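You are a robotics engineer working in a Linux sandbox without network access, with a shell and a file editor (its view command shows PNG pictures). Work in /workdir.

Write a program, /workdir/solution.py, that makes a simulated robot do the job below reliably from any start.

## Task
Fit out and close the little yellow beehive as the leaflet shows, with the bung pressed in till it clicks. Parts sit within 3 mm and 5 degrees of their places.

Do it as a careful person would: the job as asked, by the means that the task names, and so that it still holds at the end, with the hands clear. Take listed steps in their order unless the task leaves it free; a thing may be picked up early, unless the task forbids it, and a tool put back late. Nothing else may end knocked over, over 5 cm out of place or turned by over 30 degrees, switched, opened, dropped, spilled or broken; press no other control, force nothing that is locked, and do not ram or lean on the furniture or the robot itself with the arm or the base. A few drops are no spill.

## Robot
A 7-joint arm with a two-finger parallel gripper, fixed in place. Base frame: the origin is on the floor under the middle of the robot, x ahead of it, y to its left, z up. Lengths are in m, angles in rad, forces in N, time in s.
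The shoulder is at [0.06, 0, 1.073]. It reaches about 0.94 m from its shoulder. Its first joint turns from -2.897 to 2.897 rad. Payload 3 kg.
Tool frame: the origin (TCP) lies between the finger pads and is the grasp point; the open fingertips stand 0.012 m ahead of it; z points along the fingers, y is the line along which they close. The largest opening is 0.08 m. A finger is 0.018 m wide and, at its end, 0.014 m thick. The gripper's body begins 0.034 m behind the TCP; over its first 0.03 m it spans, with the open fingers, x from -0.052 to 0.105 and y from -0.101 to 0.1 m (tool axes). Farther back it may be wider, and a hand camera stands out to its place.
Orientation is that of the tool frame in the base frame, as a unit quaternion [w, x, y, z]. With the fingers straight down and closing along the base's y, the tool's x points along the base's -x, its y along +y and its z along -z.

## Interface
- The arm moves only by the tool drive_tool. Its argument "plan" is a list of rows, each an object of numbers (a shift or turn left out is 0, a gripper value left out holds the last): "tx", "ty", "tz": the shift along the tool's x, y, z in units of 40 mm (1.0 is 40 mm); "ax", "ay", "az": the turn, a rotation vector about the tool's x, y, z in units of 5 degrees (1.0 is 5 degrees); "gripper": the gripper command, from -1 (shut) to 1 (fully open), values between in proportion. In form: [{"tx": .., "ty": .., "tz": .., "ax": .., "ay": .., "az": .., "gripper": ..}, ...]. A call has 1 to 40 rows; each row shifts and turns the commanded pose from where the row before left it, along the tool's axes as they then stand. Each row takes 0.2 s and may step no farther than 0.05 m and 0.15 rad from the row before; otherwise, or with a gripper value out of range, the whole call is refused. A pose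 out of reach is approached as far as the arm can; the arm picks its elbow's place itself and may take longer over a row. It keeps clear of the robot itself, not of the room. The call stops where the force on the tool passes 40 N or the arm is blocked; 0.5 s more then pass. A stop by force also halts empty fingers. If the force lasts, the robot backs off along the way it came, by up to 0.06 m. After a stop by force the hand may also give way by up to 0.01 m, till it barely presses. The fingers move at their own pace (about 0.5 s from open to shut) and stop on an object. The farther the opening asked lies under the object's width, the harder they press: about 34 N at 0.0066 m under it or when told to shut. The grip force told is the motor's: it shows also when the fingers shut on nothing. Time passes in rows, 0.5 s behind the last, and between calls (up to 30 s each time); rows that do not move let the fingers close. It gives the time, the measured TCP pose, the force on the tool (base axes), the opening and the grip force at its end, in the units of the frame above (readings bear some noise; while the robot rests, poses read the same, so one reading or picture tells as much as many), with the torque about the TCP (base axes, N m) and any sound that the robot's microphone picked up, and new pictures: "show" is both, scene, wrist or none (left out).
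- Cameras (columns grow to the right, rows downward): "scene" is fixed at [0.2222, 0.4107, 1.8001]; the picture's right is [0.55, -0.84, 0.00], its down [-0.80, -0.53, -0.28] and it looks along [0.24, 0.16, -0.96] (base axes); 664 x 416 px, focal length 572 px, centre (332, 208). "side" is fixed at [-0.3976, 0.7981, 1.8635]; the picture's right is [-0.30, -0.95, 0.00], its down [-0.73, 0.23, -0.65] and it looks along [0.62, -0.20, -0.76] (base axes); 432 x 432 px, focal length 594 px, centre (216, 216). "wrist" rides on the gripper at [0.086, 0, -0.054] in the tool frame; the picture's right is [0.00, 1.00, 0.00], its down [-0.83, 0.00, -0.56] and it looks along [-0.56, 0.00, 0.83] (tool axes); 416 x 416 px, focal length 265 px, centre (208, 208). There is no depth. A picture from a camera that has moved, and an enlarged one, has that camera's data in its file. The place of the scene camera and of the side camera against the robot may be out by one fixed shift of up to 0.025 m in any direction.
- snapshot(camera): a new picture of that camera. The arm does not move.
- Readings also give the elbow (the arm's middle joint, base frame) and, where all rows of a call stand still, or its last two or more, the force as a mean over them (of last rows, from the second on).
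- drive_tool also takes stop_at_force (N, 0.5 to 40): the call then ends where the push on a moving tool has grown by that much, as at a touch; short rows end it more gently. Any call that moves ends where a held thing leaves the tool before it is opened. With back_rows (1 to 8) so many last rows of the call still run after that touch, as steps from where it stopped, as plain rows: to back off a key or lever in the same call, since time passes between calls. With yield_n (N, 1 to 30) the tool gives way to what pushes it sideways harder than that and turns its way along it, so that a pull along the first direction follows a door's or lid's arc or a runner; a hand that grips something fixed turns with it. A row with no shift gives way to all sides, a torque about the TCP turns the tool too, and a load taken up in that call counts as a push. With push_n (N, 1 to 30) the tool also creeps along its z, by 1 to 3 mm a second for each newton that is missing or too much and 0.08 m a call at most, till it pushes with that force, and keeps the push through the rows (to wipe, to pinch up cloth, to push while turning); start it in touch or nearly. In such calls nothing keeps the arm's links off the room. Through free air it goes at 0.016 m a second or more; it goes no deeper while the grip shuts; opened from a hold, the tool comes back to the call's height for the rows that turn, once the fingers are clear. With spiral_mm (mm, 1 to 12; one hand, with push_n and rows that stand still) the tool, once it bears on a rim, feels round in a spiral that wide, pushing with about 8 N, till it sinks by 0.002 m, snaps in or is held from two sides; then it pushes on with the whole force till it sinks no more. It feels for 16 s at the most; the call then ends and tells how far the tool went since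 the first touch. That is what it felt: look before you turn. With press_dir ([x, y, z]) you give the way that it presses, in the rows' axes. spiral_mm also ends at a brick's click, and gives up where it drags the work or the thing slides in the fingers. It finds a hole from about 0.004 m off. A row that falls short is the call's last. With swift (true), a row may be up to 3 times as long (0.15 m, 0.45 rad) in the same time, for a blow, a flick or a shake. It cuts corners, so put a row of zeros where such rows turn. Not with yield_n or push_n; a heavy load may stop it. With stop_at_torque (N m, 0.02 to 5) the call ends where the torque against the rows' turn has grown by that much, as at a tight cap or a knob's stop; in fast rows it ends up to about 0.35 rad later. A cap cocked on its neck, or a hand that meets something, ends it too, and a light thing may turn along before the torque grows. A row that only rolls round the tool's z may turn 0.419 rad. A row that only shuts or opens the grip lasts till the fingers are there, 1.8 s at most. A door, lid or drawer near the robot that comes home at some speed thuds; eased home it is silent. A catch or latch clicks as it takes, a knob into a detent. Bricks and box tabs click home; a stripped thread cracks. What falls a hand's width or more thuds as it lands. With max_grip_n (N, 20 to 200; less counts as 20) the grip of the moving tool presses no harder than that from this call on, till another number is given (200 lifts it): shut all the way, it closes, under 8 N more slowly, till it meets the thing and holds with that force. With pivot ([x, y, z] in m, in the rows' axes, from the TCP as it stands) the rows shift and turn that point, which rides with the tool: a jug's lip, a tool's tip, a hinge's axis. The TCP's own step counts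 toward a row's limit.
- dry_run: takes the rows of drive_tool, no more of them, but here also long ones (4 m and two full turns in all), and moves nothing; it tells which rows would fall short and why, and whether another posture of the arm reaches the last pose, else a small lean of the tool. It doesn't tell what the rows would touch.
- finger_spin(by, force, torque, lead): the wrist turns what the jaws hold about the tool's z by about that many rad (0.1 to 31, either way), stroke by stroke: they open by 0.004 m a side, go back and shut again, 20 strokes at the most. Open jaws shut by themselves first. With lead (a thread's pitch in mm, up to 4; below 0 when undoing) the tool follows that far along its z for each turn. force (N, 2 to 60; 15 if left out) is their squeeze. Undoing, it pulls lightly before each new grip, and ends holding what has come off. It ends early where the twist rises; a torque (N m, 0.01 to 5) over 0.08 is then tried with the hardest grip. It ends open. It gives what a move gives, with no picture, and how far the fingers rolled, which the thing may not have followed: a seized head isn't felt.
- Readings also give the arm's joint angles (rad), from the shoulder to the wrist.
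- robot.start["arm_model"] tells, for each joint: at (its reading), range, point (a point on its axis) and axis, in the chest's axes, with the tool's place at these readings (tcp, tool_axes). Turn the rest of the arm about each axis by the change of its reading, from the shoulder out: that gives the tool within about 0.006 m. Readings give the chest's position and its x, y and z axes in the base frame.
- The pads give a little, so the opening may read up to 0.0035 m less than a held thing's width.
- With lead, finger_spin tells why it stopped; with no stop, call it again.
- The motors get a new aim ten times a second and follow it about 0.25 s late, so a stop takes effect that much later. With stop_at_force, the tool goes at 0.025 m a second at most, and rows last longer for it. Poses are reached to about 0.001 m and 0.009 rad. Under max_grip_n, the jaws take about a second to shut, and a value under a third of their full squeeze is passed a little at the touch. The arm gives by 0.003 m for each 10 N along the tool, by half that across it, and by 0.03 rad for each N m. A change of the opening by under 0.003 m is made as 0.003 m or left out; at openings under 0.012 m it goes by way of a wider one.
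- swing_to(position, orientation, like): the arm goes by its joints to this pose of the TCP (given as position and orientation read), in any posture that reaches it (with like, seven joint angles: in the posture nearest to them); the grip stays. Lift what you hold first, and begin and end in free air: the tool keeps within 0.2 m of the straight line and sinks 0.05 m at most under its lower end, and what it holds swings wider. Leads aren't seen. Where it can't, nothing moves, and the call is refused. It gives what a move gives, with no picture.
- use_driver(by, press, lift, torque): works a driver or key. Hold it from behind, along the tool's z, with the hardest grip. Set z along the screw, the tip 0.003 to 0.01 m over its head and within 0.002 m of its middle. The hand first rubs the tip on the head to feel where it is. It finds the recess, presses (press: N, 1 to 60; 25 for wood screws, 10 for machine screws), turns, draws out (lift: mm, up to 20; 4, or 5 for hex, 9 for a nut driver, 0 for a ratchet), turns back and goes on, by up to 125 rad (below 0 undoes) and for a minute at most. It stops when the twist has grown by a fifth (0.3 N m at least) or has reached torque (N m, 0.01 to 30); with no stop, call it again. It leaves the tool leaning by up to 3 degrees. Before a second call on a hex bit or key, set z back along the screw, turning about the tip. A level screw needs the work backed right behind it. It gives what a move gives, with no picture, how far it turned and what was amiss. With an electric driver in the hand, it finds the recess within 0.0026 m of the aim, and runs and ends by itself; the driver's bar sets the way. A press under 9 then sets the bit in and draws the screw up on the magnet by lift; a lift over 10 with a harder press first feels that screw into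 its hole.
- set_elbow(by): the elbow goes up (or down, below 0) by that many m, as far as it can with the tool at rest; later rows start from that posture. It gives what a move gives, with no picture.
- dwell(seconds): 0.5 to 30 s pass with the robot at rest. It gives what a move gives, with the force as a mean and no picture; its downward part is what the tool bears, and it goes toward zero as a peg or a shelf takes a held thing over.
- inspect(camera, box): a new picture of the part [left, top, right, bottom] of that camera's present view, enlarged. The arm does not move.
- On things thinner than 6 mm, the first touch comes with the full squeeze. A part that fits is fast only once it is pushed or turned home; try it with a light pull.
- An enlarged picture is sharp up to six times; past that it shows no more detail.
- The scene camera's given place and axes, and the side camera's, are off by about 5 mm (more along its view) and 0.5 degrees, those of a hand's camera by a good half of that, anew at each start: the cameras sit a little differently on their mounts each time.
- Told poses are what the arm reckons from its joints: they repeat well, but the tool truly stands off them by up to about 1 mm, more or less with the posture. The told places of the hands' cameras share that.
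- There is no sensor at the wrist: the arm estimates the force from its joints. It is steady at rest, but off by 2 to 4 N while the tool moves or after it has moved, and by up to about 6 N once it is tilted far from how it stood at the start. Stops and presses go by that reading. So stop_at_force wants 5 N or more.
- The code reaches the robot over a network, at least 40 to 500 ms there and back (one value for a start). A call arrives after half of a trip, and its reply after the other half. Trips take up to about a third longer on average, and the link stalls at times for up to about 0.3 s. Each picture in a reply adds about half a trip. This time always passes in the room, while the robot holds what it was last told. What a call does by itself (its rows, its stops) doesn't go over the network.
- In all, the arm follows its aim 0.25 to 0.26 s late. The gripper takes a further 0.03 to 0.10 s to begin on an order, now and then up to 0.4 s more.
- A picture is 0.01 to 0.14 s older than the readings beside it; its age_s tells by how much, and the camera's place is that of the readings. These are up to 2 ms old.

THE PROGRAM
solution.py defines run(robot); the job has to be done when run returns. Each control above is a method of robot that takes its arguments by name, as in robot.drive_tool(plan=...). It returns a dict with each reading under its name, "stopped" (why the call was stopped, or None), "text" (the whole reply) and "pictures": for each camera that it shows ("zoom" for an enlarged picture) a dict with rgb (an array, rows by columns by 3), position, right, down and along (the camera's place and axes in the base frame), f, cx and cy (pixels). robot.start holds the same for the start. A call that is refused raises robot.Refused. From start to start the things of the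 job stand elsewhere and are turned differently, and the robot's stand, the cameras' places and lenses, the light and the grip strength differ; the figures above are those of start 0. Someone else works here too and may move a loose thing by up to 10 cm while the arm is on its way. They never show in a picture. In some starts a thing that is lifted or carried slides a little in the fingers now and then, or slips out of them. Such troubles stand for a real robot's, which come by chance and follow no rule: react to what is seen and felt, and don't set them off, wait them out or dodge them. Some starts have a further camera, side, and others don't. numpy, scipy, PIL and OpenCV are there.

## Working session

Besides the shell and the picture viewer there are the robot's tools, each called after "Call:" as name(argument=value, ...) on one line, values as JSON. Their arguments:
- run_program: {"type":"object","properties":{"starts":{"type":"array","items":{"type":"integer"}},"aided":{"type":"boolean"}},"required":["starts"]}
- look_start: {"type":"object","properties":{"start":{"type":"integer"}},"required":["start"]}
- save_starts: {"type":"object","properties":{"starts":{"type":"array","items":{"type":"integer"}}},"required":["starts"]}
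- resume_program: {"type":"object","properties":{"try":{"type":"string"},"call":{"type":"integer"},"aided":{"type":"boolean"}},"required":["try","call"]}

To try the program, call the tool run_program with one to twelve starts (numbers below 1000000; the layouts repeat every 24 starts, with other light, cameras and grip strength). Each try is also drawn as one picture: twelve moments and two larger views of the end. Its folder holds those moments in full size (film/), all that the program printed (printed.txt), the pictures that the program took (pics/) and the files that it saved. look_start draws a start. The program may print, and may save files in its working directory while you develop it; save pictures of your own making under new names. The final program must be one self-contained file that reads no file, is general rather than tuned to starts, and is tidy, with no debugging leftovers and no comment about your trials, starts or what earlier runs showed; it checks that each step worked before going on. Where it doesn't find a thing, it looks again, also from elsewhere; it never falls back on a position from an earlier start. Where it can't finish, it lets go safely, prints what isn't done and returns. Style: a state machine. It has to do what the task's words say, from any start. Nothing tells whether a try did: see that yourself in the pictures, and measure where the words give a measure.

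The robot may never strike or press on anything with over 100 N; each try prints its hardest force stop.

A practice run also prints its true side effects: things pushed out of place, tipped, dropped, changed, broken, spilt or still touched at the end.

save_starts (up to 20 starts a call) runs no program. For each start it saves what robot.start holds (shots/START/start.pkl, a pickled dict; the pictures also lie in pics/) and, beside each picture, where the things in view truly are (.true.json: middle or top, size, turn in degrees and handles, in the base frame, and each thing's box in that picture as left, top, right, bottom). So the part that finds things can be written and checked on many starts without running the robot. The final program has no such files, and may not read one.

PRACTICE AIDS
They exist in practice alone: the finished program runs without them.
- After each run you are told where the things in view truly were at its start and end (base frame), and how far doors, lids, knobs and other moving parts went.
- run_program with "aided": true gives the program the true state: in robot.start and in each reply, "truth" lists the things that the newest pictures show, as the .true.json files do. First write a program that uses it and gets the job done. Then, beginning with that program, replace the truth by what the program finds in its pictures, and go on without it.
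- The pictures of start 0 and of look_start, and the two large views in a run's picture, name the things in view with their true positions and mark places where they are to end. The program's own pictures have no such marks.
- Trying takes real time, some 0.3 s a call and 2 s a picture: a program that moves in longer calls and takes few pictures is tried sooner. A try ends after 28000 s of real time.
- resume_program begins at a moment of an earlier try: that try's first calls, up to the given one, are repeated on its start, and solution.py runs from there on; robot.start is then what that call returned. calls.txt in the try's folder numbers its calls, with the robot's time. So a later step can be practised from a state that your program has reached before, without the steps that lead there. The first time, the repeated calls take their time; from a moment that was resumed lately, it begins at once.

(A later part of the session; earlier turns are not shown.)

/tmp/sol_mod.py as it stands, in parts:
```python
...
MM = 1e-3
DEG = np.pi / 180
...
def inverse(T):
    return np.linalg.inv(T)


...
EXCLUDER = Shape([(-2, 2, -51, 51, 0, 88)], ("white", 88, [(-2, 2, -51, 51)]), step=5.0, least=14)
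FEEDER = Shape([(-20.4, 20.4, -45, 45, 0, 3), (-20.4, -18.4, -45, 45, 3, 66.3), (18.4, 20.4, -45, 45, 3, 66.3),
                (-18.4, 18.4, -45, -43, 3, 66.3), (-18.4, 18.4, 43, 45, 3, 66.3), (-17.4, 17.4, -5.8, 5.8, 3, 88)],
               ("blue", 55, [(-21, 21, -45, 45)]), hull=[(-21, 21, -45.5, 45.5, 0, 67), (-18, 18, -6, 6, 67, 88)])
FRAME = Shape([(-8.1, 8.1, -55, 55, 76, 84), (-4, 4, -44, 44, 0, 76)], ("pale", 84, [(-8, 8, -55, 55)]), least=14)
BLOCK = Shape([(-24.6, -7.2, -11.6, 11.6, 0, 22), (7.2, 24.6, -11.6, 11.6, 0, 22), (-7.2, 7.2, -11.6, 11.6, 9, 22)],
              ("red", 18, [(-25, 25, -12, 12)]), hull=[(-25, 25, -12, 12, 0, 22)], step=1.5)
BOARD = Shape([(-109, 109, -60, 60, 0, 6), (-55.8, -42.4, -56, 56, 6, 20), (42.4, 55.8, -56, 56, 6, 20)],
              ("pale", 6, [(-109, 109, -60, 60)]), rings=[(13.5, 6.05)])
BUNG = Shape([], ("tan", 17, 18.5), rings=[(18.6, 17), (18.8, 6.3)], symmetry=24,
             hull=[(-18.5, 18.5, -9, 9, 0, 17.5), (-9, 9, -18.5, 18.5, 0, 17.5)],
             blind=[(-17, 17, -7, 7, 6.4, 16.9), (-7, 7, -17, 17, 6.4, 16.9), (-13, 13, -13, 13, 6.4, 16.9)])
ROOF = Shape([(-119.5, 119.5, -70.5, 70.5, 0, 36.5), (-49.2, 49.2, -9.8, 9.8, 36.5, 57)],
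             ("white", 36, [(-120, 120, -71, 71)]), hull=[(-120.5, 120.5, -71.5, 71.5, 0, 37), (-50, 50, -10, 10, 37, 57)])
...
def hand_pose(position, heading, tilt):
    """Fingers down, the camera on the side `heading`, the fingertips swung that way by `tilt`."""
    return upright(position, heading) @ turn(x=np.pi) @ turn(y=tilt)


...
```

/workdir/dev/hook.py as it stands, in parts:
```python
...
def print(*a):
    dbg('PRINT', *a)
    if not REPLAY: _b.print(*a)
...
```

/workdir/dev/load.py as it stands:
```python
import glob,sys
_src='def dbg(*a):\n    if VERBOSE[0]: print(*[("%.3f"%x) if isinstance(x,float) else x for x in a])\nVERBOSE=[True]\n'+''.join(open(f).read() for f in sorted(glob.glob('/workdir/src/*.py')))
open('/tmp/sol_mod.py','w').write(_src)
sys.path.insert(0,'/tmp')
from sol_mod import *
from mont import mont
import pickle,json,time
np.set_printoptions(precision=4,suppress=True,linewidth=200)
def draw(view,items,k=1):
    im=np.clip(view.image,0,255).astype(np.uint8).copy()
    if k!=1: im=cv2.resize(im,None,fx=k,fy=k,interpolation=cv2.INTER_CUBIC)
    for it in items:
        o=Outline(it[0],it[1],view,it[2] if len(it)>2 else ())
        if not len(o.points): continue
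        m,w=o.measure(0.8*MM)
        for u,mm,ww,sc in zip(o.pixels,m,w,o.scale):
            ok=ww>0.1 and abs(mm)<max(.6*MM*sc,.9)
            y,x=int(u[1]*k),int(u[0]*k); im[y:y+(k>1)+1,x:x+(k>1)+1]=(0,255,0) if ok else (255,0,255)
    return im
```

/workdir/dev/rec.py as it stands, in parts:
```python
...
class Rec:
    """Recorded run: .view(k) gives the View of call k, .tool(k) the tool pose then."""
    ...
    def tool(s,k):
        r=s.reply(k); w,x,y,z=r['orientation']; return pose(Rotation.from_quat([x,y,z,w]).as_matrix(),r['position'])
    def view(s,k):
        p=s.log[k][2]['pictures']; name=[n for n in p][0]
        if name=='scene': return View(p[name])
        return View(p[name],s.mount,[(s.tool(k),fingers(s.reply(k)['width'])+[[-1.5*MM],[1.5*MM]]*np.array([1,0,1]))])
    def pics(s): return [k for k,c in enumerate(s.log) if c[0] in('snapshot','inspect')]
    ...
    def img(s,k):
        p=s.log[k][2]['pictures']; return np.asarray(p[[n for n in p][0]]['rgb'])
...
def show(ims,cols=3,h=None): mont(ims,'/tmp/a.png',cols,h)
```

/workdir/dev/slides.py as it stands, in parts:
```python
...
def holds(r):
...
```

```bash
cd /workdir && cat src/60_steps.py src/70_machine.py
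```

```text
# ----------------------------------------------------------------------------
# The leaflet's steps, and how each part is held for its step
# ----------------------------------------------------------------------------

@dataclass
class Grip:
    tool: np.ndarray    # the tool's pose in the part's frame
    width: float
    cost: float
    aside: float = 0.0  # how far off centre the fingers come down; in closing they draw the part over

    @property
    def entry(self):
        return self.tool @ shift(y=self.aside)

    @property
    def wide(self):
        return min(self.width + 12 * MM + 2 * abs(self.aside), WIDE_OPEN)

    @property
    def loose(self):
        return max(self.width + 3.5 * MM, 13 * MM)


def grips(spots, heading, width, depths, tilt, asides=(0,)):
    """Ways to pinch a part from above, in mm and degrees; the first spot and depth and that tilt are best.

    spots: places on its top. heading: the camera's side. depths: how far down the fingertips reach.
    """
    options = []
    for (i, place), (j, depth), lean in itertools.product(enumerate(spots), enumerate(depths), range(-24, 51, 4)):
        T = hand_pose(np.array(place) * MM, heading * DEG, lean * DEG) @ shift(z=-FINGER_TIP / 2)
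        T = raised(T, (place[2] - depth) * MM - lowest(T, fingers(0)[:1]))
        cost = 0.15 * i + 0.6 * j + ((lean - tilt) / 25) ** 2
        options += [Grip(T, width * MM, cost + abs(aside) / 8, aside * MM) for aside in asides]
    return sorted(options, key=lambda grip: grip.cost)


@dataclass(eq=False)
class Step:
    """Putting a part on a seat. Places and heights are in mm from the seat."""
    part: Thing
    base: Thing                     # what it goes on or in
    seat: np.ndarray                # its pose there
    grips: list
    halts: tuple = ((0, 0, 110),)   # places from which to look on the way in
    mouth: float = 10               # the height from which it goes straight down
    slack: float = 8                # held up higher than this, it has missed its seat
    drop: float = 0                 # the height at which the fingers have to let go
    any_grips: list = None          # the grips that serve just to move it about on the table

    @property
    def goal(self):
        return self.base.pose @ self.seat


def leaflet_steps(bench):
    """The steps in the leaflet's order."""
    def at(*place):
        return shift(*np.array(place) * MM)

    def frame_step(frame, x):
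        """There is no room for a finger beside the outer frames: they are held high and let into their notches."""
        depth, tilt, slack, drop = (5.5, 0, 7.4, 6) if x in (min(NOTCH_X), max(NOTCH_X)) else (12, 12, 5, 0)
        return Step(frame, hive, at(x, 0, 15), grips([(0, 0, 84)], 90, 16, (depth,), tilt),
                    [(0, 0, 115), (0, 0, 19)], 11, slack, drop)

    hive, board = bench.hive, bench.board
    block_grips = grips([(0, -y, 22) for y in (2, 4, 6, 8, 10)], 90, 50, (13, 9), 24, (0, -11, 11))
    across_block = grips([(-x, 0, 22) for x in (0, 8, 16)], 0, 24, (15,), 0, (0, -12, 12, -24, 24))
    bar_spots = [(x, y, 20) for y in (0, -20, -40) for x in (49, -49)]
    return [
        Step(bench.excluder, hive, at(SLOT_X, 0, 10), grips([(0, 0, 88)], 90, 4, (18, 12), 12),
             [(0, 0, 125), (6, 0, 100)], 92.5),
        Step(bench.feeder, hive, at(73, 0, 10), grips([(0, 0, 88)], 0, 12, (17, 12), 8), [(0, 0, 125), (0, 0, 102)], 95),
        *map(frame_step, bench.frames, NOTCH_X),
        Step(bench.block, hive, at(*CRADLE, 10), block_grips, mouth=8, slack=2.2, any_grips=across_block + block_grips),
        Step(board, hive, at(0, 0, 100), grips(bar_spots, 90, 14, (12,), 4, (0, -12, 12)), [(0, 0, 45), (0, 0, 15)], 4),
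        Step(bench.bung, board, at(0, 0, 0), grips([(0, 0, 17.5)], 0, 37, (9,), 0, (0, -9, 9, -18, 18)),
             [(0, 0, 50), (0, 0, 20)], 8, 3.5),
        Step(bench.roof, board, at(0, 0, -10), grips([(0, 0, 57)], 0, 20, (18,), 8, (0, -12, 12)), [(0, 0, 55)], 19, 5),
    ]


@dataclass
class Plan:
    step: Step
    grip: Grip
    pick: np.ndarray    # the turns that give the part, where it is and on its seat, the way round that the grip means
    place: np.ndarray
    cost: float


def best_turn(bench, part, T, tool, opening):
    """The least strain of the hand at `tool` on a part at T, and the part's like turn that gives it."""
    solids = bench.solids(part)
    options = [(bench.strain(T @ spin @ tool, opening, solids, LIFT), spin) for spin in part.shape.alike(np.eye(4))]
    return min(options, key=lambda option: option[0])


def picks(bench, part, T, options):
    """(cost, grip, turn) for each of the grips with which the part can be taken at T."""
    for grip in options:
        cost, spin = best_turn(bench, part, T, grip.entry, grip.wide)
        cost += grip.cost + shortfall(gap(grip.entry, HAND, np.eye(4), part.shape.hull), 2 * MM, 8 * MM)
        if np.isfinite(cost) and grip.aside:
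            drawn = T @ spin @ grip.entry @ inverse(grip.tool)
            cost += shortfall(clearance(drawn, part.shape.hull, bench.around(part)), 3 * MM, 10 * MM)
        if np.isfinite(cost):
            yield cost, grip, spin


def make_plan(bench, step, ways):
    """The best of the ways to take the part (see picks) that also serves to seat it, or None."""
    best = None
    for cost, grip, spin in ways:
        if best and grip.cost >= best.cost:
            break
        if not best or cost < best.cost:
            strain, place = best_turn(bench, step.part, raised(step.goal, step.drop * MM), grip.tool, grip.loose)
            if cost + strain < (best.cost if best else np.inf):
                best = Plan(step, grip, spin, place, cost + strain)
    return best


def free_places(bench, part):
    """Poses on the table among the kit where the part could stand, those with the most room first."""
    low, high = bench.extent
    places = [shift(x, y) for x in np.arange(low[0], high[0], 0.04) for y in np.arange(low[1], high[1], 0.03)]
    places = [bench.table.pose @ T for T in places
              if np.all((part.shape.corners(T) >= low) & (part.shape.corners(T) <= high), axis=0)[:2].all()]
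    room = np.array([clearance(T, part.shape.hull, bench.around(part)) for T in places])
    way = np.array([np.linalg.norm((T - bench.hive.pose)[:3, 3]) for T in places])
    return [places[k] for k in np.argsort(0.1 * way - np.minimum(room, 0.07)) if room[k] > 15 * MM]


def plan_step(bench, step):
    """A plan for the step, or else one that first moves the part to where it can be taken as the step needs."""
    part = step.part
    best = make_plan(bench, step, picks(bench, part, part.pose, step.grips))
    if (best and best.cost < 6) or part.shape in (FRAME, EXCLUDER):
        return best
    options = sorted(step.any_grips or step.grips, key=lambda grip: grip.cost)
    ways = list(picks(bench, part, part.pose, options))
    least = best.cost - 2 if best else np.inf
    for T in free_places(bench, part)[:25] if ways else ():
        move = make_plan(bench, Step(part, bench.table, inverse(bench.table.pose) @ T, options), ways)
        after = move and move.cost < least and make_plan(bench, step, picks(bench, part, T, step.grips))
        if after and max(move.cost, after.cost) < least:
            best, least = move, max(move.cost, after.cost)
    return best
# ----------------------------------------------------------------------------
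# The state machine
# ----------------------------------------------------------------------------

class State(Enum):
    """Each state's value names the method that runs it and returns the next state."""
    FIND_HIVE = "find_hive"
    CALIBRATE = "calibrate"
    SURVEY = "survey"
    CHOOSE = "choose"
    LOCATE = "locate"
    SEARCH = "search"
    GRASP = "grasp"
    CARRY = "carry"
    INSERT = "insert"
    PRESS = "press"
    RELEASE = "release"
    CHECK = "check"
    GIVE_UP = "give_up"
    FINISH = "finish"
    END = None


TABLE_HEIGHTS = np.arange(0.6, 0.91, 0.05)
OVERVIEWS = [(0, 0), (0.28, 0), (-0.29, 0), (0.36, 0.14), (0.36, -0.14), (-0.36, 0.14), (-0.36, -0.14), (0, -0.16)]
IN_HOLDER = MM_DEG * [0.7, 0.7, 0.3, 0.2, 1, 0.4]
IN_FINGERS = MM_DEG * [3, 0.4, 3, 0.5, 3, 0.3]
ON_SEAT = MM_DEG * [1.5, 1.5, 0.3, 0.3, 0.5, 1.5]
BENEATH = MM_DEG * [5, 5, 1.5, 0.15, 0.15, 3]
NUDGES = [(0, 0), (0, 0), (0.9, 0), (-0.9, 0), (0, 0.9), (0, -0.9)]     # mm, for one try after another


class Job:
    def __init__(self, robot):
        self.robot = robot
        self.arm = Arm(robot)
        self.bench = Bench(self.arm)
        self.todo = leaflet_steps(self.bench)
        self.plan = None
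        self.held = None            # the part's pose in the tool's frame
        self.visits = Counter()     # how often each state has run for the present step

    def run(self):
        state = State.FIND_HIVE
        while state is not State.END:
            self.visits[state] += 1
            if self.visits[state] > 6:
                state = State.GIVE_UP
            dbg('==', state.name, self.todo[0].part.name if self.todo else '')
            try:
                state = getattr(self, state.value)()
            except Slipped:
                dbg('SLIPPED')
                self.held = None
                self.bench.lodge(self.plan.step.part, *self.origin)
                state = State.CHOOSE
            except Blocked:
                dbg('BLOCKED')
                state = State.GIVE_UP

    # Getting to know the bench

    def find_hive(self):
        arm, bench = self.arm, self.bench
        rough, backing = spot_hive(arm.scene(), TABLE_HEIGHTS, arm.reach.shoulder, 0.95)
        dbg('scene hive', backing)
        if backing > 0.4:
            top = apply(rough, (0, 0, HIVE.high[2]))
            arm.rise(rough[2, 3] + 0.36 - arm.aim[2, 3])
            arm.cross(arm.view_pose(top, arm.reach.bearing(top) + np.pi, 0, 0.31))
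            T, backing = spot_hive(arm.look(), rough[2, 3] + np.arange(-0.04, 0.041, 0.02), top, 0.12)
            dbg('wrist hive', backing)
            if backing > 0.8:
                bench.table.pose, bench.hive.place = T, np.eye(4)
                return State.CALIBRATE
        return State.GIVE_UP

    def calibrate(self):
        """See the hive from four sides: that gives the table's height and the hand camera's true seat."""
        arm, bench = self.arm, self.bench
        T, sightings = bench.hive.pose, []
        top = apply(T, (0, 0, HIVE.high[2]))
        for swing, tilt in np.array([(80, 0), (180, -10), (270, 10), (0, 35)]) * DEG:
            arm.cross(arm.view_pose(top, arm.reach.bearing(top) + swing, tilt, 0.29))
            view = arm.look(HIVE.corners(T, 12 * MM))
            seen, backing = track(HIVE, T, [view], spans_for(HIVE, (16, 16, 9, 0, 0, 1)), ANYWHERE)
            dbg('calib', backing)
            if backing < 0.7:
                return State.FIND_HIVE
            sightings.append((view, fit(HIVE, seen, [view], ANYWHERE, 1.5 * MM)))
        T, arm.mount = calibrate(sightings)
        dbg('mount', np.round(offset(arm.mount, np.eye(4)) / MM_DEG, 2), 'hive', T[:3, 3], yaw_of(T) / DEG)
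        bench.table.pose = upright(T[:3, 3], yaw_of(T))
        return State.SURVEY

    def overview(self, point):
        """A wide view of the table round a point, from above all that stands there."""
        arm = self.arm
        bearing = arm.reach.bearing(point)
        tool = arm.view_pose(apply(upright(point, bearing), (0.04, 0, 0)), bearing, 22 * DEG, 0.46)
        arm.rise(tool[2, 3] - arm.aim[2, 3])
        arm.cross(tool)
        return arm.look()

    def survey(self):
        bench, views = self.bench, []
        for count, (x, y) in enumerate(OVERVIEWS, 1):
            views.append(self.overview(apply(bench.table.pose, (x, y, 0))))
            if count < 3:
                continue
            if bench.leaflet.pose is None:
                T = spot_leaflet(views, bench.table.pose)
                bench.leaflet.place = None if T is None else inverse(bench.table.pose) @ T
            for thing in bench.loose:
                if thing.pose is None:
                    bench.find(thing, views if count == 3 else views[-1:], bench.table.pose[:3, 3], 0.6)
            if all(thing.pose is not None for thing in bench.things):
                break
        corners = np.vstack([thing.shape.corners(inverse(bench.table.pose) @ thing.pose)
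                             for thing in [bench.hive, *bench.loose] if thing.pose is not None])
        bench.extent = corners.min(0) + 15 * MM, corners.max(0) - 15 * MM
        for thing in bench.things: dbg('  at', thing.name, None if thing.pose is None else (np.round(thing.pose[:3, 3], 4), round(yaw_of(thing.pose) / DEG, 1)))
        return State.CHOOSE

    # Taking a part

    def choose(self):
        if not self.todo:
            return State.FINISH
        step = self.todo[0]
        if step.part.pose is None:
            return State.SEARCH
        self.plan = plan_step(self.bench, step)
        if self.plan: dbg('plan', self.plan.cost, np.round(self.plan.grip.tool[:3, 3] / MM, 1), 'tilt', round(np.arcsin(self.plan.grip.tool[2, 0]) / DEG), 'aside', self.plan.grip.aside, 'staging' * (self.plan.step is not step))
        return State.LOCATE if self.plan else State.GIVE_UP

    def entry(self):
        """The tool's pose for closing on the part."""
        return self.plan.step.part.pose @ self.plan.pick @ self.plan.grip.entry

    def sight_part(self):
        """Look at the part, and first at its holder if it has one; False if it isn't where it was."""
        bench, part = self.bench, self.plan.step.part
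        whole = part.holder if part.holder in (bench.rack, bench.stand) else part
        view = self.arm.look(whole.shape.corners(whole.pose, 12 * MM))
        if whole is part:
            return bench.follow(part, view, (10, 10, 0, 0, 0, 10))
        return (bench.follow(whole, view)
                and bench.follow(part, view, (2, 0, 0, 0, 4, 0), IN_HOLDER, part.pose @ shift(z=8 * MM), step=MM))

    def locate(self):
        arm, bench, part = self.arm, self.bench, self.plan.step.part
        was, entry = part.pose, self.entry()
        bench.travel(arm.reach.drawn_in(raised(entry, max(0.08, bench.floor + 0.17 - entry[2, 3]))))
        arm.open(self.plan.grip.wide)
        if bench.review(arm.look(), was[:3, 3]):
            return State.CHOOSE
        if not self.sight_part():
            return State.SEARCH
        return State.GRASP if strayed(part.shape, was, part.pose) < 7 * MM else State.CHOOSE

    def search(self):
        """Look for the part round where it was last seen, then all over the bench."""
        bench, part = self.bench, self.todo[0].part
        thing = part.holder if part.holder in (bench.rack, bench.stand) else part
        points = [apply(bench.table.pose, (x, y, 0)) for x, y in OVERVIEWS]
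        if thing.pose is not None:
            points.insert(0, thing.pose[:3, 3])
        for point in points:
            view = self.overview(point)
            if thing.shape.face and bench.find(thing, [view], point, 0.3):
                return State.CHOOSE
        return State.GIVE_UP

    def grasp(self):
        arm, bench, grip, part = self.arm, self.bench, self.plan.grip, self.plan.step.part
        over = part.shape.high[2] - lowest(grip.tool, fingers(0)) + 12 * MM
        if not arm.feel(raised(self.entry(), over), 5 * MM, 10) or not self.sight_part():
            return State.SEARCH
        arm.move(raised(self.entry(), over))
        arm.settle(self.entry())
        dbg('at grasp', np.round(offset(arm.tool, self.entry()) / MM_DEG, 2), arm.force)
        if arm.tool[2, 3] > self.entry()[2, 3] + 2 * MM:
            return State.LOCATE
        arm.shut()
        dbg('shut', arm.width / MM, np.round(offset(arm.tool, self.entry()) / MM_DEG, 2), arm.force)
        if not grip.width - 4.5 * MM < arm.width < grip.width + 2.5 * MM or arm.width < 2 * MM:
            arm.open(grip.wide)
            return State.LOCATE
        self.held = self.anchor = inverse(grip.tool)
        arm.load = arm.width
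        self.origin = part.holder, part.place
        bench.lodge(part, None, None)
        arm.move(arm.aim @ self.held @ shift(z=25 * MM) @ grip.tool, 6 * MM)
        return State.CARRY

    # Seating it

    def over_seat(self, place):
        """The tool's pose that has the held part at this place (mm) from its seat."""
        return self.plan.step.goal @ self.plan.place @ shift(*np.array(place) * MM) @ inverse(self.held)

    def height(self):
        """How high (mm) the held part is over its seat."""
        return offset(self.arm.tool @ self.held, self.plan.step.goal)[2] / MM

    def load(self):
        return self.held, self.plan.step.part.shape.hull

    def lookout(self):
        """The pose near the first halt from which the camera sees the seat's base past the held part."""
        arm, bench, step = self.arm, self.bench, self.plan.step
        solids, options = bench.solids(), []
        for aside in itertools.product((0, -60, 60, -120, 120), (0, -60, 60, -120, 120), (0, 60)):
            tool = self.over_seat(np.add(step.halts[0], aside))
            arm.lens.camera = arm.camera_at(tool)
            others = [(tool @ self.held, step.part.shape.hull), (tool, fingers(arm.width)), *bench.around(step.base)]
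            seen = Outline(step.base.shape, step.base.pose, arm.lens, others).share_seen
            options.append((np.linalg.norm(aside) / 600 - min(seen, 0.4), tool))
        for _, tool in sorted(options, key=lambda option: option[0]):
            if (bench.strain(tool, arm.width, solids) < 3
                    and clearance(tool @ self.held, step.part.shape.hull, solids) > 15 * MM):
                return tool
        return self.over_seat(step.halts[0])

    def carry(self):
        arm, bench, step = self.arm, self.bench, self.plan.step
        if step.base is bench.table:
            bench.travel(self.over_seat(step.halts[0]), self.load())
            return State.INSERT
        tool = self.lookout()
        dbg('lookout', np.round(offset(tool @ self.held, step.goal @ self.plan.place)[:3] / MM))
        bench.travel(tool, self.load())
        if not self.sight_base(self.sight_held(), (10, 10, 0, 0, 0, 4)):
            dbg('BASE NOT SEEN')
        bench.travel(self.over_seat(step.halts[0]), self.load())
        return State.INSERT

    def sight_held(self):
        """Measure how the part sits in the fingers; gives the wide one of the views taken for that."""
        arm, shape = self.arm, self.plan.step.part.shape
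        corners = shape.corners(self.held, 5 * MM)
        near_end = apply(arm.tool, corners[corners[:, 0] > corners[:, 0].max() - 0.06])
        views = [arm.look()] + ([arm.look(near_end)] if shape.radius < 0.1 else [])
        T, backing, slid = track_held(shape, arm.tool @ self.anchor, views, arm.tool, self.bench.around(exact=True))
        dbg('HELD1' if slid else 'held', backing, np.round(offset(inverse(arm.tool) @ T @ self.plan.grip.tool, np.eye(4)) / MM_DEG, 1))
        if backing > 0.5:
            self.held = inverse(arm.tool) @ T
            self.anchor = self.held if slid else self.anchor
        return views[0]

    def sight_base(self, view, ranges=(6, 6, 0, 0, 0, 2)):
        """Measure where the seat's base stands; False if the view doesn't show it there."""
        bench, step = self.bench, self.plan.step
        hidden_by = [] if self.held is None else [(self.arm.tool @ self.held, step.part.shape.hull)]
        if Outline(step.base.shape, step.base.pose, view, [*bench.around(step.base), *hidden_by]).share_seen < 0.13:
            return False
        return bench.follow(step.base, view, ranges, BENEATH, hidden_by=hidden_by)

    def line_up(self, halt):
        """Bring the part to this place before its seat, looking at both; False if the way is blocked."""
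        for _ in range(3):
            if not self.arm.feel(self.over_seat(halt), 4 * MM):
                return False
            before = self.over_seat(halt)
            view = self.sight_held()
            if self.plan.step.base is not self.bench.table:
                self.sight_base(view)
            if np.abs(offset(self.over_seat(halt), before) / MM_DEG).max() < 2.5:
                break
        return True

    def insert(self):
        arm, step = self.arm, self.plan.step
        arm.heard = ""
        nudge = NUDGES[self.visits[State.INSERT] - 1]
        if all(self.line_up(halt) for halt in step.halts) and arm.settle(self.over_seat((*nudge, step.mouth))):
            dbg('mouth', np.round(offset(arm.tool @ self.held, step.goal @ self.plan.place) / MM_DEG, 1))
            free = arm.feel(raised(arm.aim, ((step.drop or -7) - self.height()) * MM))
            dbg('down', free, np.round(offset(arm.tool @ self.held, step.goal @ self.plan.place) / MM_DEG, 1), arm.force)
            if self.height() > step.slack:
                self.sight_held()
            if self.height() < step.slack:
                return State.PRESS if step.part is self.bench.bung else State.RELEASE
        dbg('INSERT FAILED', self.height())
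        arm.rise((step.halts[0][2] - self.height()) * MM, 8 * MM)
        return State.INSERT

    def press(self):
        arm = self.arm
        arm.feel(raised(arm.aim, -(self.height() + 12) * MM), 1 * MM, 28)
        dbg('pressed', self.height(), arm.force, arm.heard)
        return State.RELEASE

    def release(self):
        arm, step = self.arm, self.plan.step
        arm.move(raised(pose(arm.aim[:3, :3], arm.tool[:3, 3]), 0.4 * MM))
        arm.open(self.plan.grip.loose)
        self.held = None
        self.bench.lodge(step.part, step.base, step.seat)
        arm.rise(LIFT, 0.012)
        return State.CHECK if step is self.todo[0] else State.CHOOSE

    def check(self):
        arm, bench, step = self.arm, self.bench, self.todo[0]
        part = step.part
        for tool in bench.viewpoints(part.shape, step.goal, bench.around(part, True), 0.17 + part.shape.radius)[:2]:
            bench.travel(tool)
            view = arm.look(np.vstack([part.shape.corners(step.goal, 20 * MM), step.base.shape.corners(step.base.pose)]))
            self.sight_base(view)
            others = bench.around(part, True)
            T, backing = track(part.shape, step.goal, [view], spans_for(part.shape, (3, 3, 0, 0, 0, 2), MM), ON_SEAT, others=others)
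            dbg('CHECK', part.name, backing, np.round(offset(T, step.goal) / MM_DEG, 1), 'telling', Outline(part.shape, T, view, others).telling())
            if backing > 0.65:
                break
        self.todo.pop(0)
        self.visits.clear()
        return State.CHOOSE

    # Ending

    def give_up(self):
        print("Not done:", ", ".join(step.part.name for step in self.todo))
        return State.END

    def finish(self):
        return State.END


def run(robot):
    Job(robot).run()
```

```bash
cd /workdir && ls; ls dev; cat dev/build.sh dev/hook.py dev/rec.py dev/ev.py; ls tries 2>/dev/null | tail -30; du -sh .; df -h . | tail -1
```

```text
dev
pics
runs
shots
solution.py
src
start0
base.py
build.sh
cal.pkl
data.py
dimfit.py
dims.py
e1.py
e2.py
e3.py
e4.py
e5.py
e6.py
ev.py
hook.py
lg
load.py
mont.py
moved.py
rec.py
rng
series.py
slides.py
t_cal.py
t_find.py
t_plan.py
t_why.py
tools.py
truths.py
v.py
#!/bin/bash
# build.sh [extra files] : dev build with recorder;  build.sh final : clean build
cd /workdir
if [ "$1" = final ]; then cat src/*.py > solution.py; else cat src/*.py "$@" dev/hook.py > solution.py; fi
python -m py_compile solution.py && rm -rf __pycache__ && wc -l solution.py


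import pickle as _pickle, builtins as _b, time as _time, traceback as _tb
np.set_printoptions(precision=4, suppress=True, linewidth=200)
_run = run
TRUTH = []
REPLAY = False
_LOG = []
def dbg(*a):
    line = '[%d] ' % (len(REC.log) - 1) + ' '.join(('%.3f' % x) if isinstance(x, float) else str(x) for x in a)
    _LOG.append(line)
    if REPLAY: _b.print(line)
def print(*a):
    dbg('PRINT', *a)
    if not REPLAY: _b.print(*a)
class _Rec:
    def __init__(s, robot):
        s._r = robot; s.start = robot.start; s.Refused = robot.Refused; s.log = [('start', {}, robot.start)]
        TRUTH[:] = robot.start.get('truth') or []
    def __getattr__(s, name):
        def call(**kw):
            r = getattr(s._r, name)(**kw); s.log.append((name, kw, r))
            if r.get('truth'): TRUTH[:] = r['truth']
            if r.get('stopped'): dbg('   STOP', r['stopped'][:150], r.get('position'), r.get('force'))
            for k in r:
                if 'sound' in k or 'hear' in k: dbg('   SOUND', k, r[k])
            return r
        return call
def run(robot):
    global REC
    REC = _Rec(robot)
    try:
        _run(REC)
        if TRUTH: REC.snapshot(camera='scene')
    except Exception:
        dbg('EXC', _tb.format_exc()); raise
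    finally:
        if not REPLAY:
            dbg('cpu', _time.process_time())
            open('log.txt', 'w').write('\n'.join(_LOG) + '\n')
            _pickle.dump(REC.log, open('rec.pkl', 'wb'))
from load import *
import re
class Rec:
    """Recorded run: .view(k) gives the View of call k, .tool(k) the tool pose then."""
    def __init__(s,d):
        if not d.startswith('/'): d=(glob.glob('/workdir/runs/%s'%d)+glob.glob('/workdir/runs/%s_*'%d))[0]
        s.d=d; s.log=pickle.load(open(d+'/rec.pkl','rb')); s.txt=open(d+'/log.txt').read()
        m=re.findall(r'mount \[([^\]]*)\]',s.txt)
        s.mount=nudged(np.eye(4),np.eye(4),np.array(m[-1].split(),float)*MM_DEG) if m else np.eye(4)
    def reply(s,k):
        while 'position' not in s.log[k][2]: k-=1
        return s.log[k][2]
    def tool(s,k):
        r=s.reply(k); w,x,y,z=r['orientation']; return pose(Rotation.from_quat([x,y,z,w]).as_matrix(),r['position'])
    def view(s,k):
        p=s.log[k][2]['pictures']; name=[n for n in p][0]
        if name=='scene': return View(p[name])
        return View(p[name],s.mount,[(s.tool(k),fingers(s.reply(k)['width'])+[[-1.5*MM],[1.5*MM]]*np.array([1,0,1]))])
    def pics(s): return [k for k,c in enumerate(s.log) if c[0] in('snapshot','inspect')]
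    def truth(s,k,name):
        while k>=0:
            t=[x for x in (s.log[k][2].get('truth') or []) if x['name']==name]
            if t: return t
            k-=1
    def img(s,k):
        p=s.log[k][2]['pictures']; return np.asarray(p[[n for n in p][0]]['rgb'])
    def T(s,k,name,near=None):
        t=s.truth(k,name); 
        if near is not None: t=sorted(t,key=lambda x:np.linalg.norm(np.array(x['centre'])-near))
        return t[0]
def show(ims,cols=3,h=None): mont(ims,'/tmp/a.png',cols,h)
# ev.py RUNPREFIX... : one-line score of aided runs from the last truth, plus notable log lines
import sys,pickle,glob,re,numpy as np
SEAT={'queen excluder':[(46,0,54)],'bee feeder':[(73,0,54)],'comb frame':[(x,0,57) for x in(22,-12,-46,-80)],'entrance block':[(-30,-73,21)],'crown board':[(0,0,110)],'feed hole bung':[(0,0,109)],'hive roof':[(0,0,118.5)]}
def score(tr):
    h=[t for t in tr if 'mating' in t['name']][0]; a=np.radians(h['yaw']); R=np.array([[np.cos(a),-np.sin(a),0],[np.sin(a),np.cos(a),0],[0,0,1]])
    o=np.array([*h['centre'][:2],h['foot_top_z'][0]])+R@[0,.018,0]; out=[]; ok=True
    for n,seats in SEAT.items():
        ts=[t for t in tr if t['name']==n]
        for s in seats:
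            if not ts: out.append('?'); ok=False; continue
            t=min(ts,key=lambda t:np.linalg.norm((t['centre']-o)@R*1000-s)); d=np.linalg.norm((t['centre']-o)@R*1000-s)
            ang=max(abs((t['yaw']-h['yaw']+90)%180-90)*('bung' not in n),t['tilt'])
            out.append('%.1f'%d+('/%d'%ang if ang>1 else '')); ok&=bool(d<3 and ang<5)
    return ('OK  ' if ok else 'BAD ')+' '.join(out)
for p in sys.argv[1:]:
  for d in sorted(glob.glob('/workdir/runs/%s*'%p),key=lambda d:(d.split('_')[0],int(d.split('start')[-1].split('_')[0]))):
    try: log=pickle.load(open(d+'/rec.pkl','rb')); txt=open(d+'/log.txt').read()
    except Exception as e: print(d,e); continue
    tr={}
    for c in log:
        new={}
        for t in c[2].get('truth') or []: new.setdefault(t['name'],[]).append(t)
        for k,v in new.items():
            if len(v)>=len(tr.get(k,[])): tr[k]=v
    tr=sum(tr.values(),[])
    notes=[]
    for m in re.finditer(r'\[(\d+)\] +(SLIPPED|BLOCKED|EXC|PRINT|REVIEW \w+ \w*|HELD1|INSERT FAILED|BASE NOT|== SEARCH|SOUND heard (?!snap)\w+|[A-Z]{4,}!\S*)',txt): notes.append('%s@%s'%(m[2].strip().replace('== ','').replace('SOUND heard ',''),m[1]))
    print(d.split('/')[-1],len(log),score(tr) if tr else '',' '.join(notes)[:330])
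1.3G	.
/dev/vda        252G  2.7G   79G   4% /
```

View /workdir/start0/pics/000_scene.png

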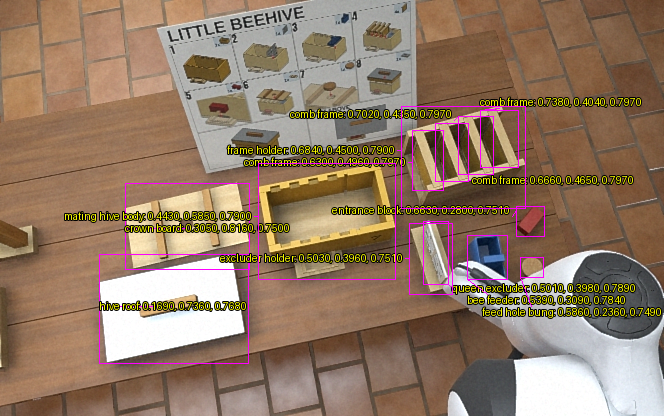

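```bash
cd /workdir && ls runs | tr '\n' ' '; echo; python dev/ev.py 015 016 017 018; cat dev/slides.py; python dev/slides.py 016; python dev/slides.py 018; cat dev/load.py dev/dims.py
```

```text
002_start0 003_start0 004_start0 005_start0 007_start0 008_start0 008_start4 009_start11 009_start2 009_start25 009_start27 009_start30 009_start32 009_start34 009_start5 009_start7 009_start9 010_start4 011_start0 012_start0 013_start0 014_start0 015_start0 016_start1 016_start10 016_start11 016_start2 016_start3 016_start4 016_start6 016_start7 016_start8 016_start9 017_start3 018_start10 018_start2 018_start3 018_start4 018_start6 018_start7 
015_start0 411 OK  0.8 1.4 1.1 1.1 0.8 0.7 1.1 1.7 1.7 1.1 
016_start1 524 BAD 1.1 1.0 1.1 0.3 1.1 1.1 0.3 14.3 18.6/18 56.2 HELD1@216 HELD1@216 INSERT FAILED@228 HELD1@404 HELD1@409 BASE NOT@450 INSERT FAILED@465 INSERT FAILED@474 INSERT FAILED@483 INSERT FAILED@496 INSERT FAILED@508 INSERT FAILED@521 PRINT@522
016_start2 473 BAD 0.8 0.4 0.7 0.8 0.3 0.3 0.7 5.4 53.6/4 320.6/2 INSERT FAILED@177 HELD1@382 INSERT FAILED@399 INSERT FAILED@410 INSERT FAILED@423 INSERT FAILED@438 INSERT FAILED@453 HELD1@456 INSERT FAILED@470 PRINT@471
016_start3 126 BAD 122.2/2 269.7/6 170.4/4 202.5/4 235.1/4 268.1/4 417.5/83 311.6/11 446.9 280.7/3 HELD1@47 INSERT FAILED@56 INSERT FAILED@67 INSERT FAILED@78 INSERT FAILED@93 HELD1@98 INSERT FAILED@106 HELD1@109 HELD1@111 INSERT FAILED@123 PRINT@124
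016_start4 126 BAD 120.3/4 295.9/47 137.6/3 169.4/3 201.9/3 234.8/3 94.9/13 320.2/4 386.1 343.5/5 INSERT FAILED@57 HELD1@60 INSERT FAILED@71 INSERT FAILED@82 INSERT FAILED@93 INSERT FAILED@108 INSERT FAILED@123 PRINT@124
016_start6 133 BAD 1.9 1.9 158.4 190.4 223.0 255.9 429.0/8 315.3/3 340.9 284.8/3 HELD1@84 SLIPPED@113 SEARCH@113 PRINT@131
016_start7 56 BAD 153.6/2 185.8/4 167.2/2 200.0/2 233.2/2 266.6/2 309.6/74 290.7 404.8 324.9/4 SLIPPED@35 SEARCH@35 PRINT@54
016_start8 514 OK  0.8 1.4 0.9 0.8 0.8 1.3 1.1 1.0 1.0 1.8 HELD1@398 INSERT FAILED@412 INSERT FAILED@427 HELD1@430 INSERT FAILED@441 INSERT FAILED@452 HELD1@455 BASE NOT@496
016_start9 437 OK  1.3 1.4 0.7 0.3 0.3 0.3 0.7 0.8 0.8 1.5 HELD1@119 HELD1@371 HELD1@376 BASE NOT@416
016_start10 131 BAD 118.7/2 186.5/87 147.8 179.7 212.2 245.1 269.3/72 409.6/48 337.3 330.2/5 HELD1@45 INSERT FAILED@57 INSERT FAILED@68 INSERT FAILED@83 HELD1@86 HELD1@90 HELD1@92 HELD1@94 INSERT FAILED@102 HELD1@105 HELD1@109 HELD1@111 HELD1@113 INSERT FAILED@117 HELD1@120 INSERT FAILED@128 PRINT@129
016_start11 465 BAD 1.1 0.4 0.7 1.1 0.8 0.7 1.1 1.3 47.6/15 317.6 SEARCH@268 INSERT FAILED@308 HELD1@384 INSERT FAILED@397 INSERT FAILED@410 INSERT FAILED@421 INSERT FAILED@432 INSERT FAILED@447 INSERT FAILED@462 PRINT@463
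/workdir/runs/017_start3 [Errno 2] No such file or directory: '/workdir/runs/017_start3/rec.pkl'
018_start2 243 BAD 0.8 1.0 0.3 1.3 0.8 33.3 354.8/61 279.0/4 330.3 320.6/2 HELD1@39 HELD1@48 HELD1@88 HELD1@97 HELD1@139 HELD1@142 HELD1@177 HELD1@221 HELD1@230 PRINT@241
018_start3 259 BAD 0.3 2.7 0.7 0.8 1.1 34.1 417.5/83 311.6/11 446.9 280.7/3 HELD1@90 HELD1@99 HELD1@136 HELD1@142 HELD1@145 HELD1@189 HELD1@195 PRINT@257
018_start4 112 BAD 0.8 80.5/64 137.6/3 169.4/3 201.9/3 234.8/3 94.9/13 320.2/4 386.1 343.5/5 HELD1@40 HELD1@83 SLIPPED@85 SEARCH@89 PRINT@110
018_start6 253 BAD 0.8 1.4 0.7 0.3 0.8 33.3 428.0/8 315.9/3 340.6 285.7/3 HELD1@44 HELD1@50 HELD1@56 HELD1@98 HELD1@107 HELD1@184 HELD1@236 PRINT@251
018_start7 167 BAD 1.7 2.0 167.2/2 200.0/2 233.2/2 266.6/2 309.6/74 290.7 404.8 324.9/4 HELD1@40 HELD1@46 HELD1@81 HELD1@87 HELD1@93 SLIPPED@126 thud@127 SEARCH@130 SEARCH@138 SEARCH@146 SEARCH@154 SEARCH@162 PRINT@165
018_start10 232 BAD 0.8 1.9 0.3 0.8 0.3 34.0 269.3/72 409.6/48 337.3 330.2/5 HELD1@41 HELD1@47 HELD1@50 HELD1@89 HELD1@127 PRINT@230
from rec import *
NAMES=['comb frame','queen excluder','bee feeder','entrance block','crown board','hive roof','feed hole bung']
def holds(r):
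    k=0
    while k<len(r.log):
        c=r.log[k]
        if c[0]=='drive_tool' and c[1]['plan'][0].get('gripper')==-1.0 and c[2]['width']>0.002:
            p=np.array(c[2]['position']); t=min([t for t in c[2]['truth'] if t['name'] in NAMES],key=lambda t:np.linalg.norm(np.array([*t['centre'][:2],t['foot_top_z'][1]])-p)*(0.3 if 'crown' in t['name'] else 1))
            j=k+1
            while j<len(r.log) and not(r.log[j][0]=='drive_tool' and ('gripper' in r.log[j][1]['plan'][0] or r.log[j][2]['width']<0.5*c[2]['width'])): j+=1
            yield t['name'],k,j,t
            k=j
        else: k+=1
if __name__=='__main__':
 for p in sys.argv[1:]:
  for d in sorted(glob.glob('/workdir/runs/%s*'%p)):
    r=Rec(d); out=[]
    for name,k,j,t in holds(r):
        rel0=apply(inverse(r.tool(k)),t['centre']); last=rel0; ev=[]
        for i in range(k+1,j):
            if r.log[i][0]!='drive_tool': continue
            ts=[x for x in r.log[i][2]['truth'] if x['name']==name]
            if not ts: continue
            x=min(ts,key=lambda x:np.linalg.norm(apply(inverse(r.tool(i)),x['centre'])-last)); rel=apply(inverse(r.tool(i)),x['centre'])
            if np.linalg.norm(rel-last)>2.2*MM: ev.append('%d(+%d):%s t%d'%(i,i-k,np.round((rel-rel0)/MM).astype(int),x['tilt'])); last=rel
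        if j<len(r.log) and 'gripper' not in r.log[j][1]['plan'][0]: ev.append('OUT %d(+%d)'%(j,j-k))
        if ev: out.append(name.split()[-1]+' '+' '.join(ev[:4]))
    print(d.split('/')[-1],' | '.join(out))
016_start1 roof 521(+77):[-2  0  1] t0
016_start10 excluder 34(+3):[3 1 1] t0 79(+48):[5 1 1] t3
016_start11 excluder 39(+5):[-2  2  0] t0 | frame 244(+7):[-2  2  0] t2
016_start2 
016_start3 
016_start4 excluder 39(+3):[ 1 -2  0] t1 57(+21):[ 0 -1  4] t0
016_start6 frame OUT 113(+1)
016_start7 excluder OUT 35(+1)
016_start8 
016_start9 
018_start10 
018_start2 
018_start3 excluder 50(+17):[-1  0  3] t0 | frame 132(+3):[0 0 4] t0 | frame 187(+4):[0 0 3] t0
018_start4 feeder OUT 85(+8)
018_start6 excluder 47(+10):[2 1 0] t2 | frame 156(+23):[2 1 1] t0 | frame 180(+3):[-1  0  4] t0
018_start7 frame OUT 126(+3)
import glob,sys
_src='def dbg(*a):\n    if VERBOSE[0]: print(*[("%.3f"%x) if isinstance(x,float) else x for x in a])\nVERBOSE=[True]\n'+''.join(open(f).read() for f in sorted(glob.glob('/workdir/src/*.py')))
open('/tmp/sol_mod.py','w').write(_src)
sys.path.insert(0,'/tmp')
from sol_mod import *
from mont import mont
import pickle,json,time
np.set_printoptions(precision=4,suppress=True,linewidth=200)
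def draw(view,items,k=1):
    im=np.clip(view.image,0,255).astype(np.uint8).copy()
    if k!=1: im=cv2.resize(im,None,fx=k,fy=k,interpolation=cv2.INTER_CUBIC)
    for it in items:
        o=Outline(it[0],it[1],view,it[2] if len(it)>2 else ())
        if not len(o.points): continue
        m,w=o.measure(0.8*MM)
        for u,mm,ww,sc in zip(o.pixels,m,w,o.scale):
            ok=ww>0.1 and abs(mm)<max(.6*MM*sc,.9)
            y,x=int(u[1]*k),int(u[0]*k); im[y:y+(k>1)+1,x:x+(k>1)+1]=(0,255,0) if ok else (255,0,255)
    return im
from rec import *
def dimfit(build,par,free,groups,sched=(1.5,1.0,.7,.6),spread=MM_DEG*[5,5,.5,.1,.1,5],show=None):
    """groups: list of [T,[(view,others)...]]; each view also gets its own small shift."""
    par=dict(par); items=[[T,v,o] for T,vs in groups for v,o in vs]
    for w in sched:
      for it in range(2):
        sh=build(par); d={}
        for k in free:
            s2=build({**par,k:par[k]+1e-3}); assert len(s2.points)==len(sh.points),k; d[k]=(s2.points-sh.points)/1e-3
        N=np.eye(len(free))*1e0; g=np.zeros(len(free))
        for item in items:
            T,v,o=item; T=item[0]=fit(sh,T,[v],spread,w*MM,others=o); ol=Outline(sh,T,v,o)
            if len(ol.points)<10: continue
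            P=apply(T,sh.points); idx=np.array([np.abs(P-p).sum(1).argmin() for p in ol.points])
            A,m=ol.equations(w*MM,T); B=np.stack([(A[:,:3]*d[k][idx]).sum(1) for k in free],1)
            M=np.linalg.inv(A.T@A+np.diag(1/spread**2)); Pj=B-A@(M@(A.T@B))
            N+=B.T@Pj; g+=Pj.T@m
        for k,x in zip(free,np.linalg.solve(N,g)): par[k]+=x
    sd=np.sqrt(np.diag(np.linalg.inv(N)))
    print({k:(round(float(par[k]),2),round(float(s),2)) for k,s in zip(free,sd)})
    sh=build(par); print('support',np.round([support(sh,T,[v],o) for T,v,o in items],2))
    if show: mont([draw(v,[(sh,T,o)],1.5) for T,v,o in [items[i] for i in show]],'/tmp/a.png',2)
    return par
```

```bash
cd /workdir/dev && cat > t_held.py <<'E'
from slides import *
SH={'comb frame':FRAME,'queen excluder':EXCLUDER,'bee feeder':FEEDER,'entrance block':BLOCK,'crown board':BOARD,'hive roof':ROOF,'feed hole bung':BUNG}
def heldpics(r):
    for name,k,j,t in holds(r):
        yield name,k,j,[i for i in r.pics() if k<i<j]
if __name__=='__main__':
    r=Rec('018_start2'); ims=[]
    for name,k,j,ps in list(heldpics(r))[:3]:
        print(name,k,j,ps)
        ims+= [r.img(ps[2]),r.img(ps[3])]
    show(ims,3,400)
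E
python t_held.py; dev/lg 2>/dev/null; ./lg 018_start2 'held|HELD' | head -20; cat t_plan.py | head -30; python -c "
from rec import *
r=Rec('018_start2')
for t in r.log[40][2]['truth'] if 'truth' in r.log[40][2] else []: print(t)
" | head -3
```

```text
queen excluder 32 61 [38, 39, 44, 45, 47, 48]
bee feeder 81 110 [87, 88, 93, 94, 96, 97]
comb frame 127 154 [132, 133, 138, 139, 141, 142]
from data import *
class R: pass
LEAF={0:0,2:0,4:0,5:-45,7:0,9:0,11:0,25:0,27:85,30:-15,32:0,34:50}
VERBOSE[0]=False
def mk(n):
    r=R(); r.start=pickle.load(open(f'/workdir/shots/{n}/start.pkl','rb')); b=Bench(Arm(r)); T=truth(n)
    b.table.pose=T['mating hive body']
    for th,k in((b.hive,'mating hive body'),(b.rack,'frame holder'),(b.stand,'excluder holder'),(b.feeder,'bee feeder'),(b.block,'entrance block'),(b.board,'crown board'),(b.bung,'feed hole bung'),(b.roof,'hive roof')): b.put(th,T[k])
    b.leaflet.pose=b.hive.pose@shift(LEAF[n]*MM,.142)@LEAFLET_LEAN
    c=np.vstack([t.shape.corners(inverse(b.table.pose)@t.pose) for t in b.loose]); b.extent=c.min(0),c.max(0)
    return b
if __name__=='__main__':
  for n in [int(a) for a in sys.argv[1:]] or sorted(RUNS):
    b=mk(n); out=[];t=time.time()
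    for st in leaflet_steps(b):
      for k in range(3):
        p=plan_step(b,st)
        if p:
            out.append('%s %d%s(%.1f)'%(st.part.name.split()[-1][:4],round(np.arcsin(p.grip.tool[2,0])/DEG),' a%d'%(p.grip.aside*1000) if p.grip.aside else '',p.cost))
            if p.step is not st:
                out[-1]+=' STAGE w%d %s'%(p.grip.width*1000,np.round(p.step.seat[:2,3]/MM)); st.part.pose=p.step.goal; continue
        else: out.append(st.part.name+' NONE')
        break
      b.take(st.part); st.part.pose=st.goal; st.part.holder=st.base
    print(n,'|'.join(out),round(time.time()-t,1),flush=True)
{'name': 'comb frame', 'centre': [0.656, 0.488, 0.797], 'size': [0.016, 0.11, 0.084], 'yaw': -47.0, 'tilt': 0, 'foot_top_z': [0.755, 0.839]}
{'name': 'comb frame', 'centre': [0.688, 0.453, 0.797], 'size': [0.016, 0.11, 0.084], 'yaw': -47.0, 'tilt': 0, 'foot_top_z': [0.755, 0.839]}
{'name': 'comb frame', 'centre': [0.72, 0.419, 0.797], 'size': [0.016, 0.11, 0.084], 'yaw': -47.0, 'tilt': 0, 'foot_top_z': [0.755, 0.839]}
```

View /tmp/a.png

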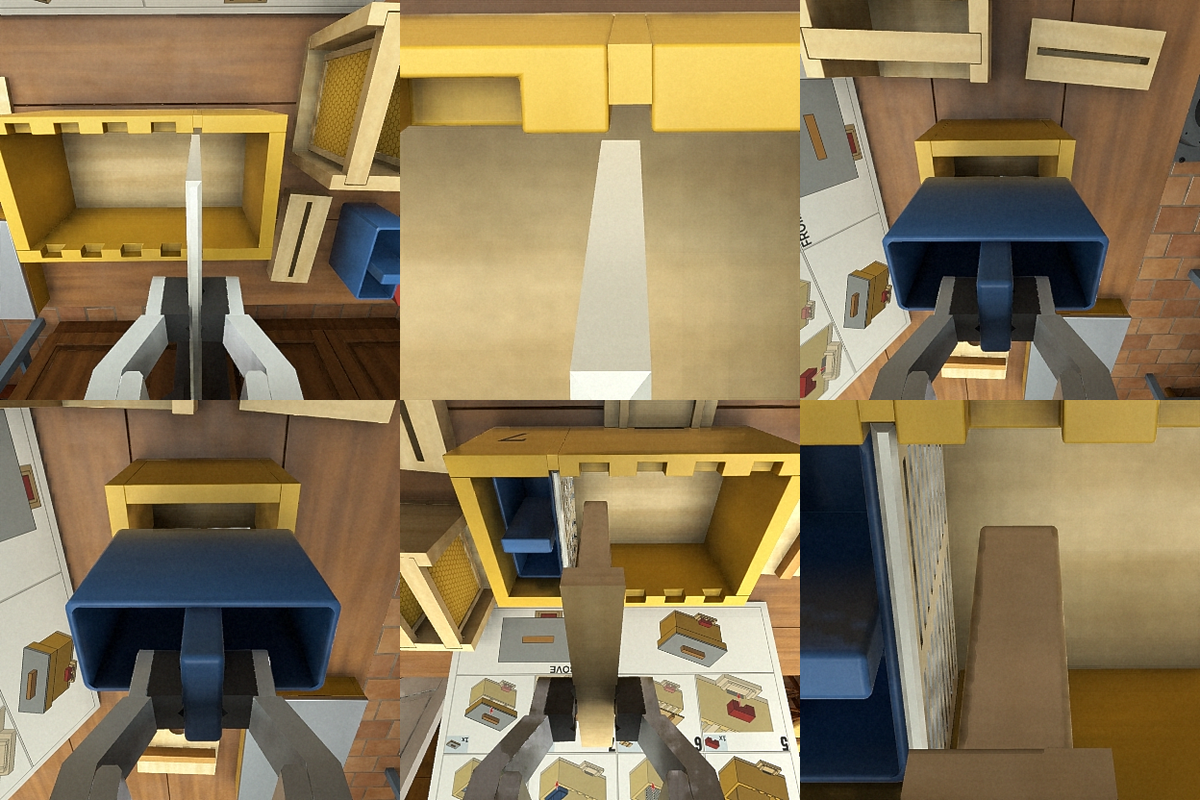

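```bash
cd /workdir/dev && cat > t_dims2.py <<'E'
from t_held import *
from dims import dimfit
def anchor(name,k,r):
    # nominal grip from the log
    m=[x for x in re.finditer(r'\[(\d+)\] plan \S+ \[([^\]]*)\] tilt (-?\d+)',r.txt) if int(x[1])<k][-1]
    p=np.array(m[2].split(),float)*MM; head={'bee feeder':0,'hive roof':0,'feed hole bung':0}.get(name,90)
    return inverse(hand_pose(p,head*DEG,int(m[3])*DEG))
def groups(name,runs=('018_start2','018_start10'),zoom=True):
    G=[]
    for d in runs:
        r=Rec(d)
        for n,k,j,ps in heldpics(r):
            if n==name:
                for i in ps[:4]:
                    if (r.log[i][0]=='inspect')==zoom: G.append([r.tool(i)@anchor(n,k,r),[(r.view(i),())]])
    return G
if __name__=='__main__':
    ims=[]
    for name in ('queen excluder','bee feeder','comb frame'):
        G=groups(name)
        for T,vs in (G[1],G[-1]): ims.append(draw(vs[0][0],[(SH[name],T)],1))
    show([ims[i] for i in (0,2,4,1,3,5)],3,420)
E
python t_dims2.py
```

```text
(no output)
```

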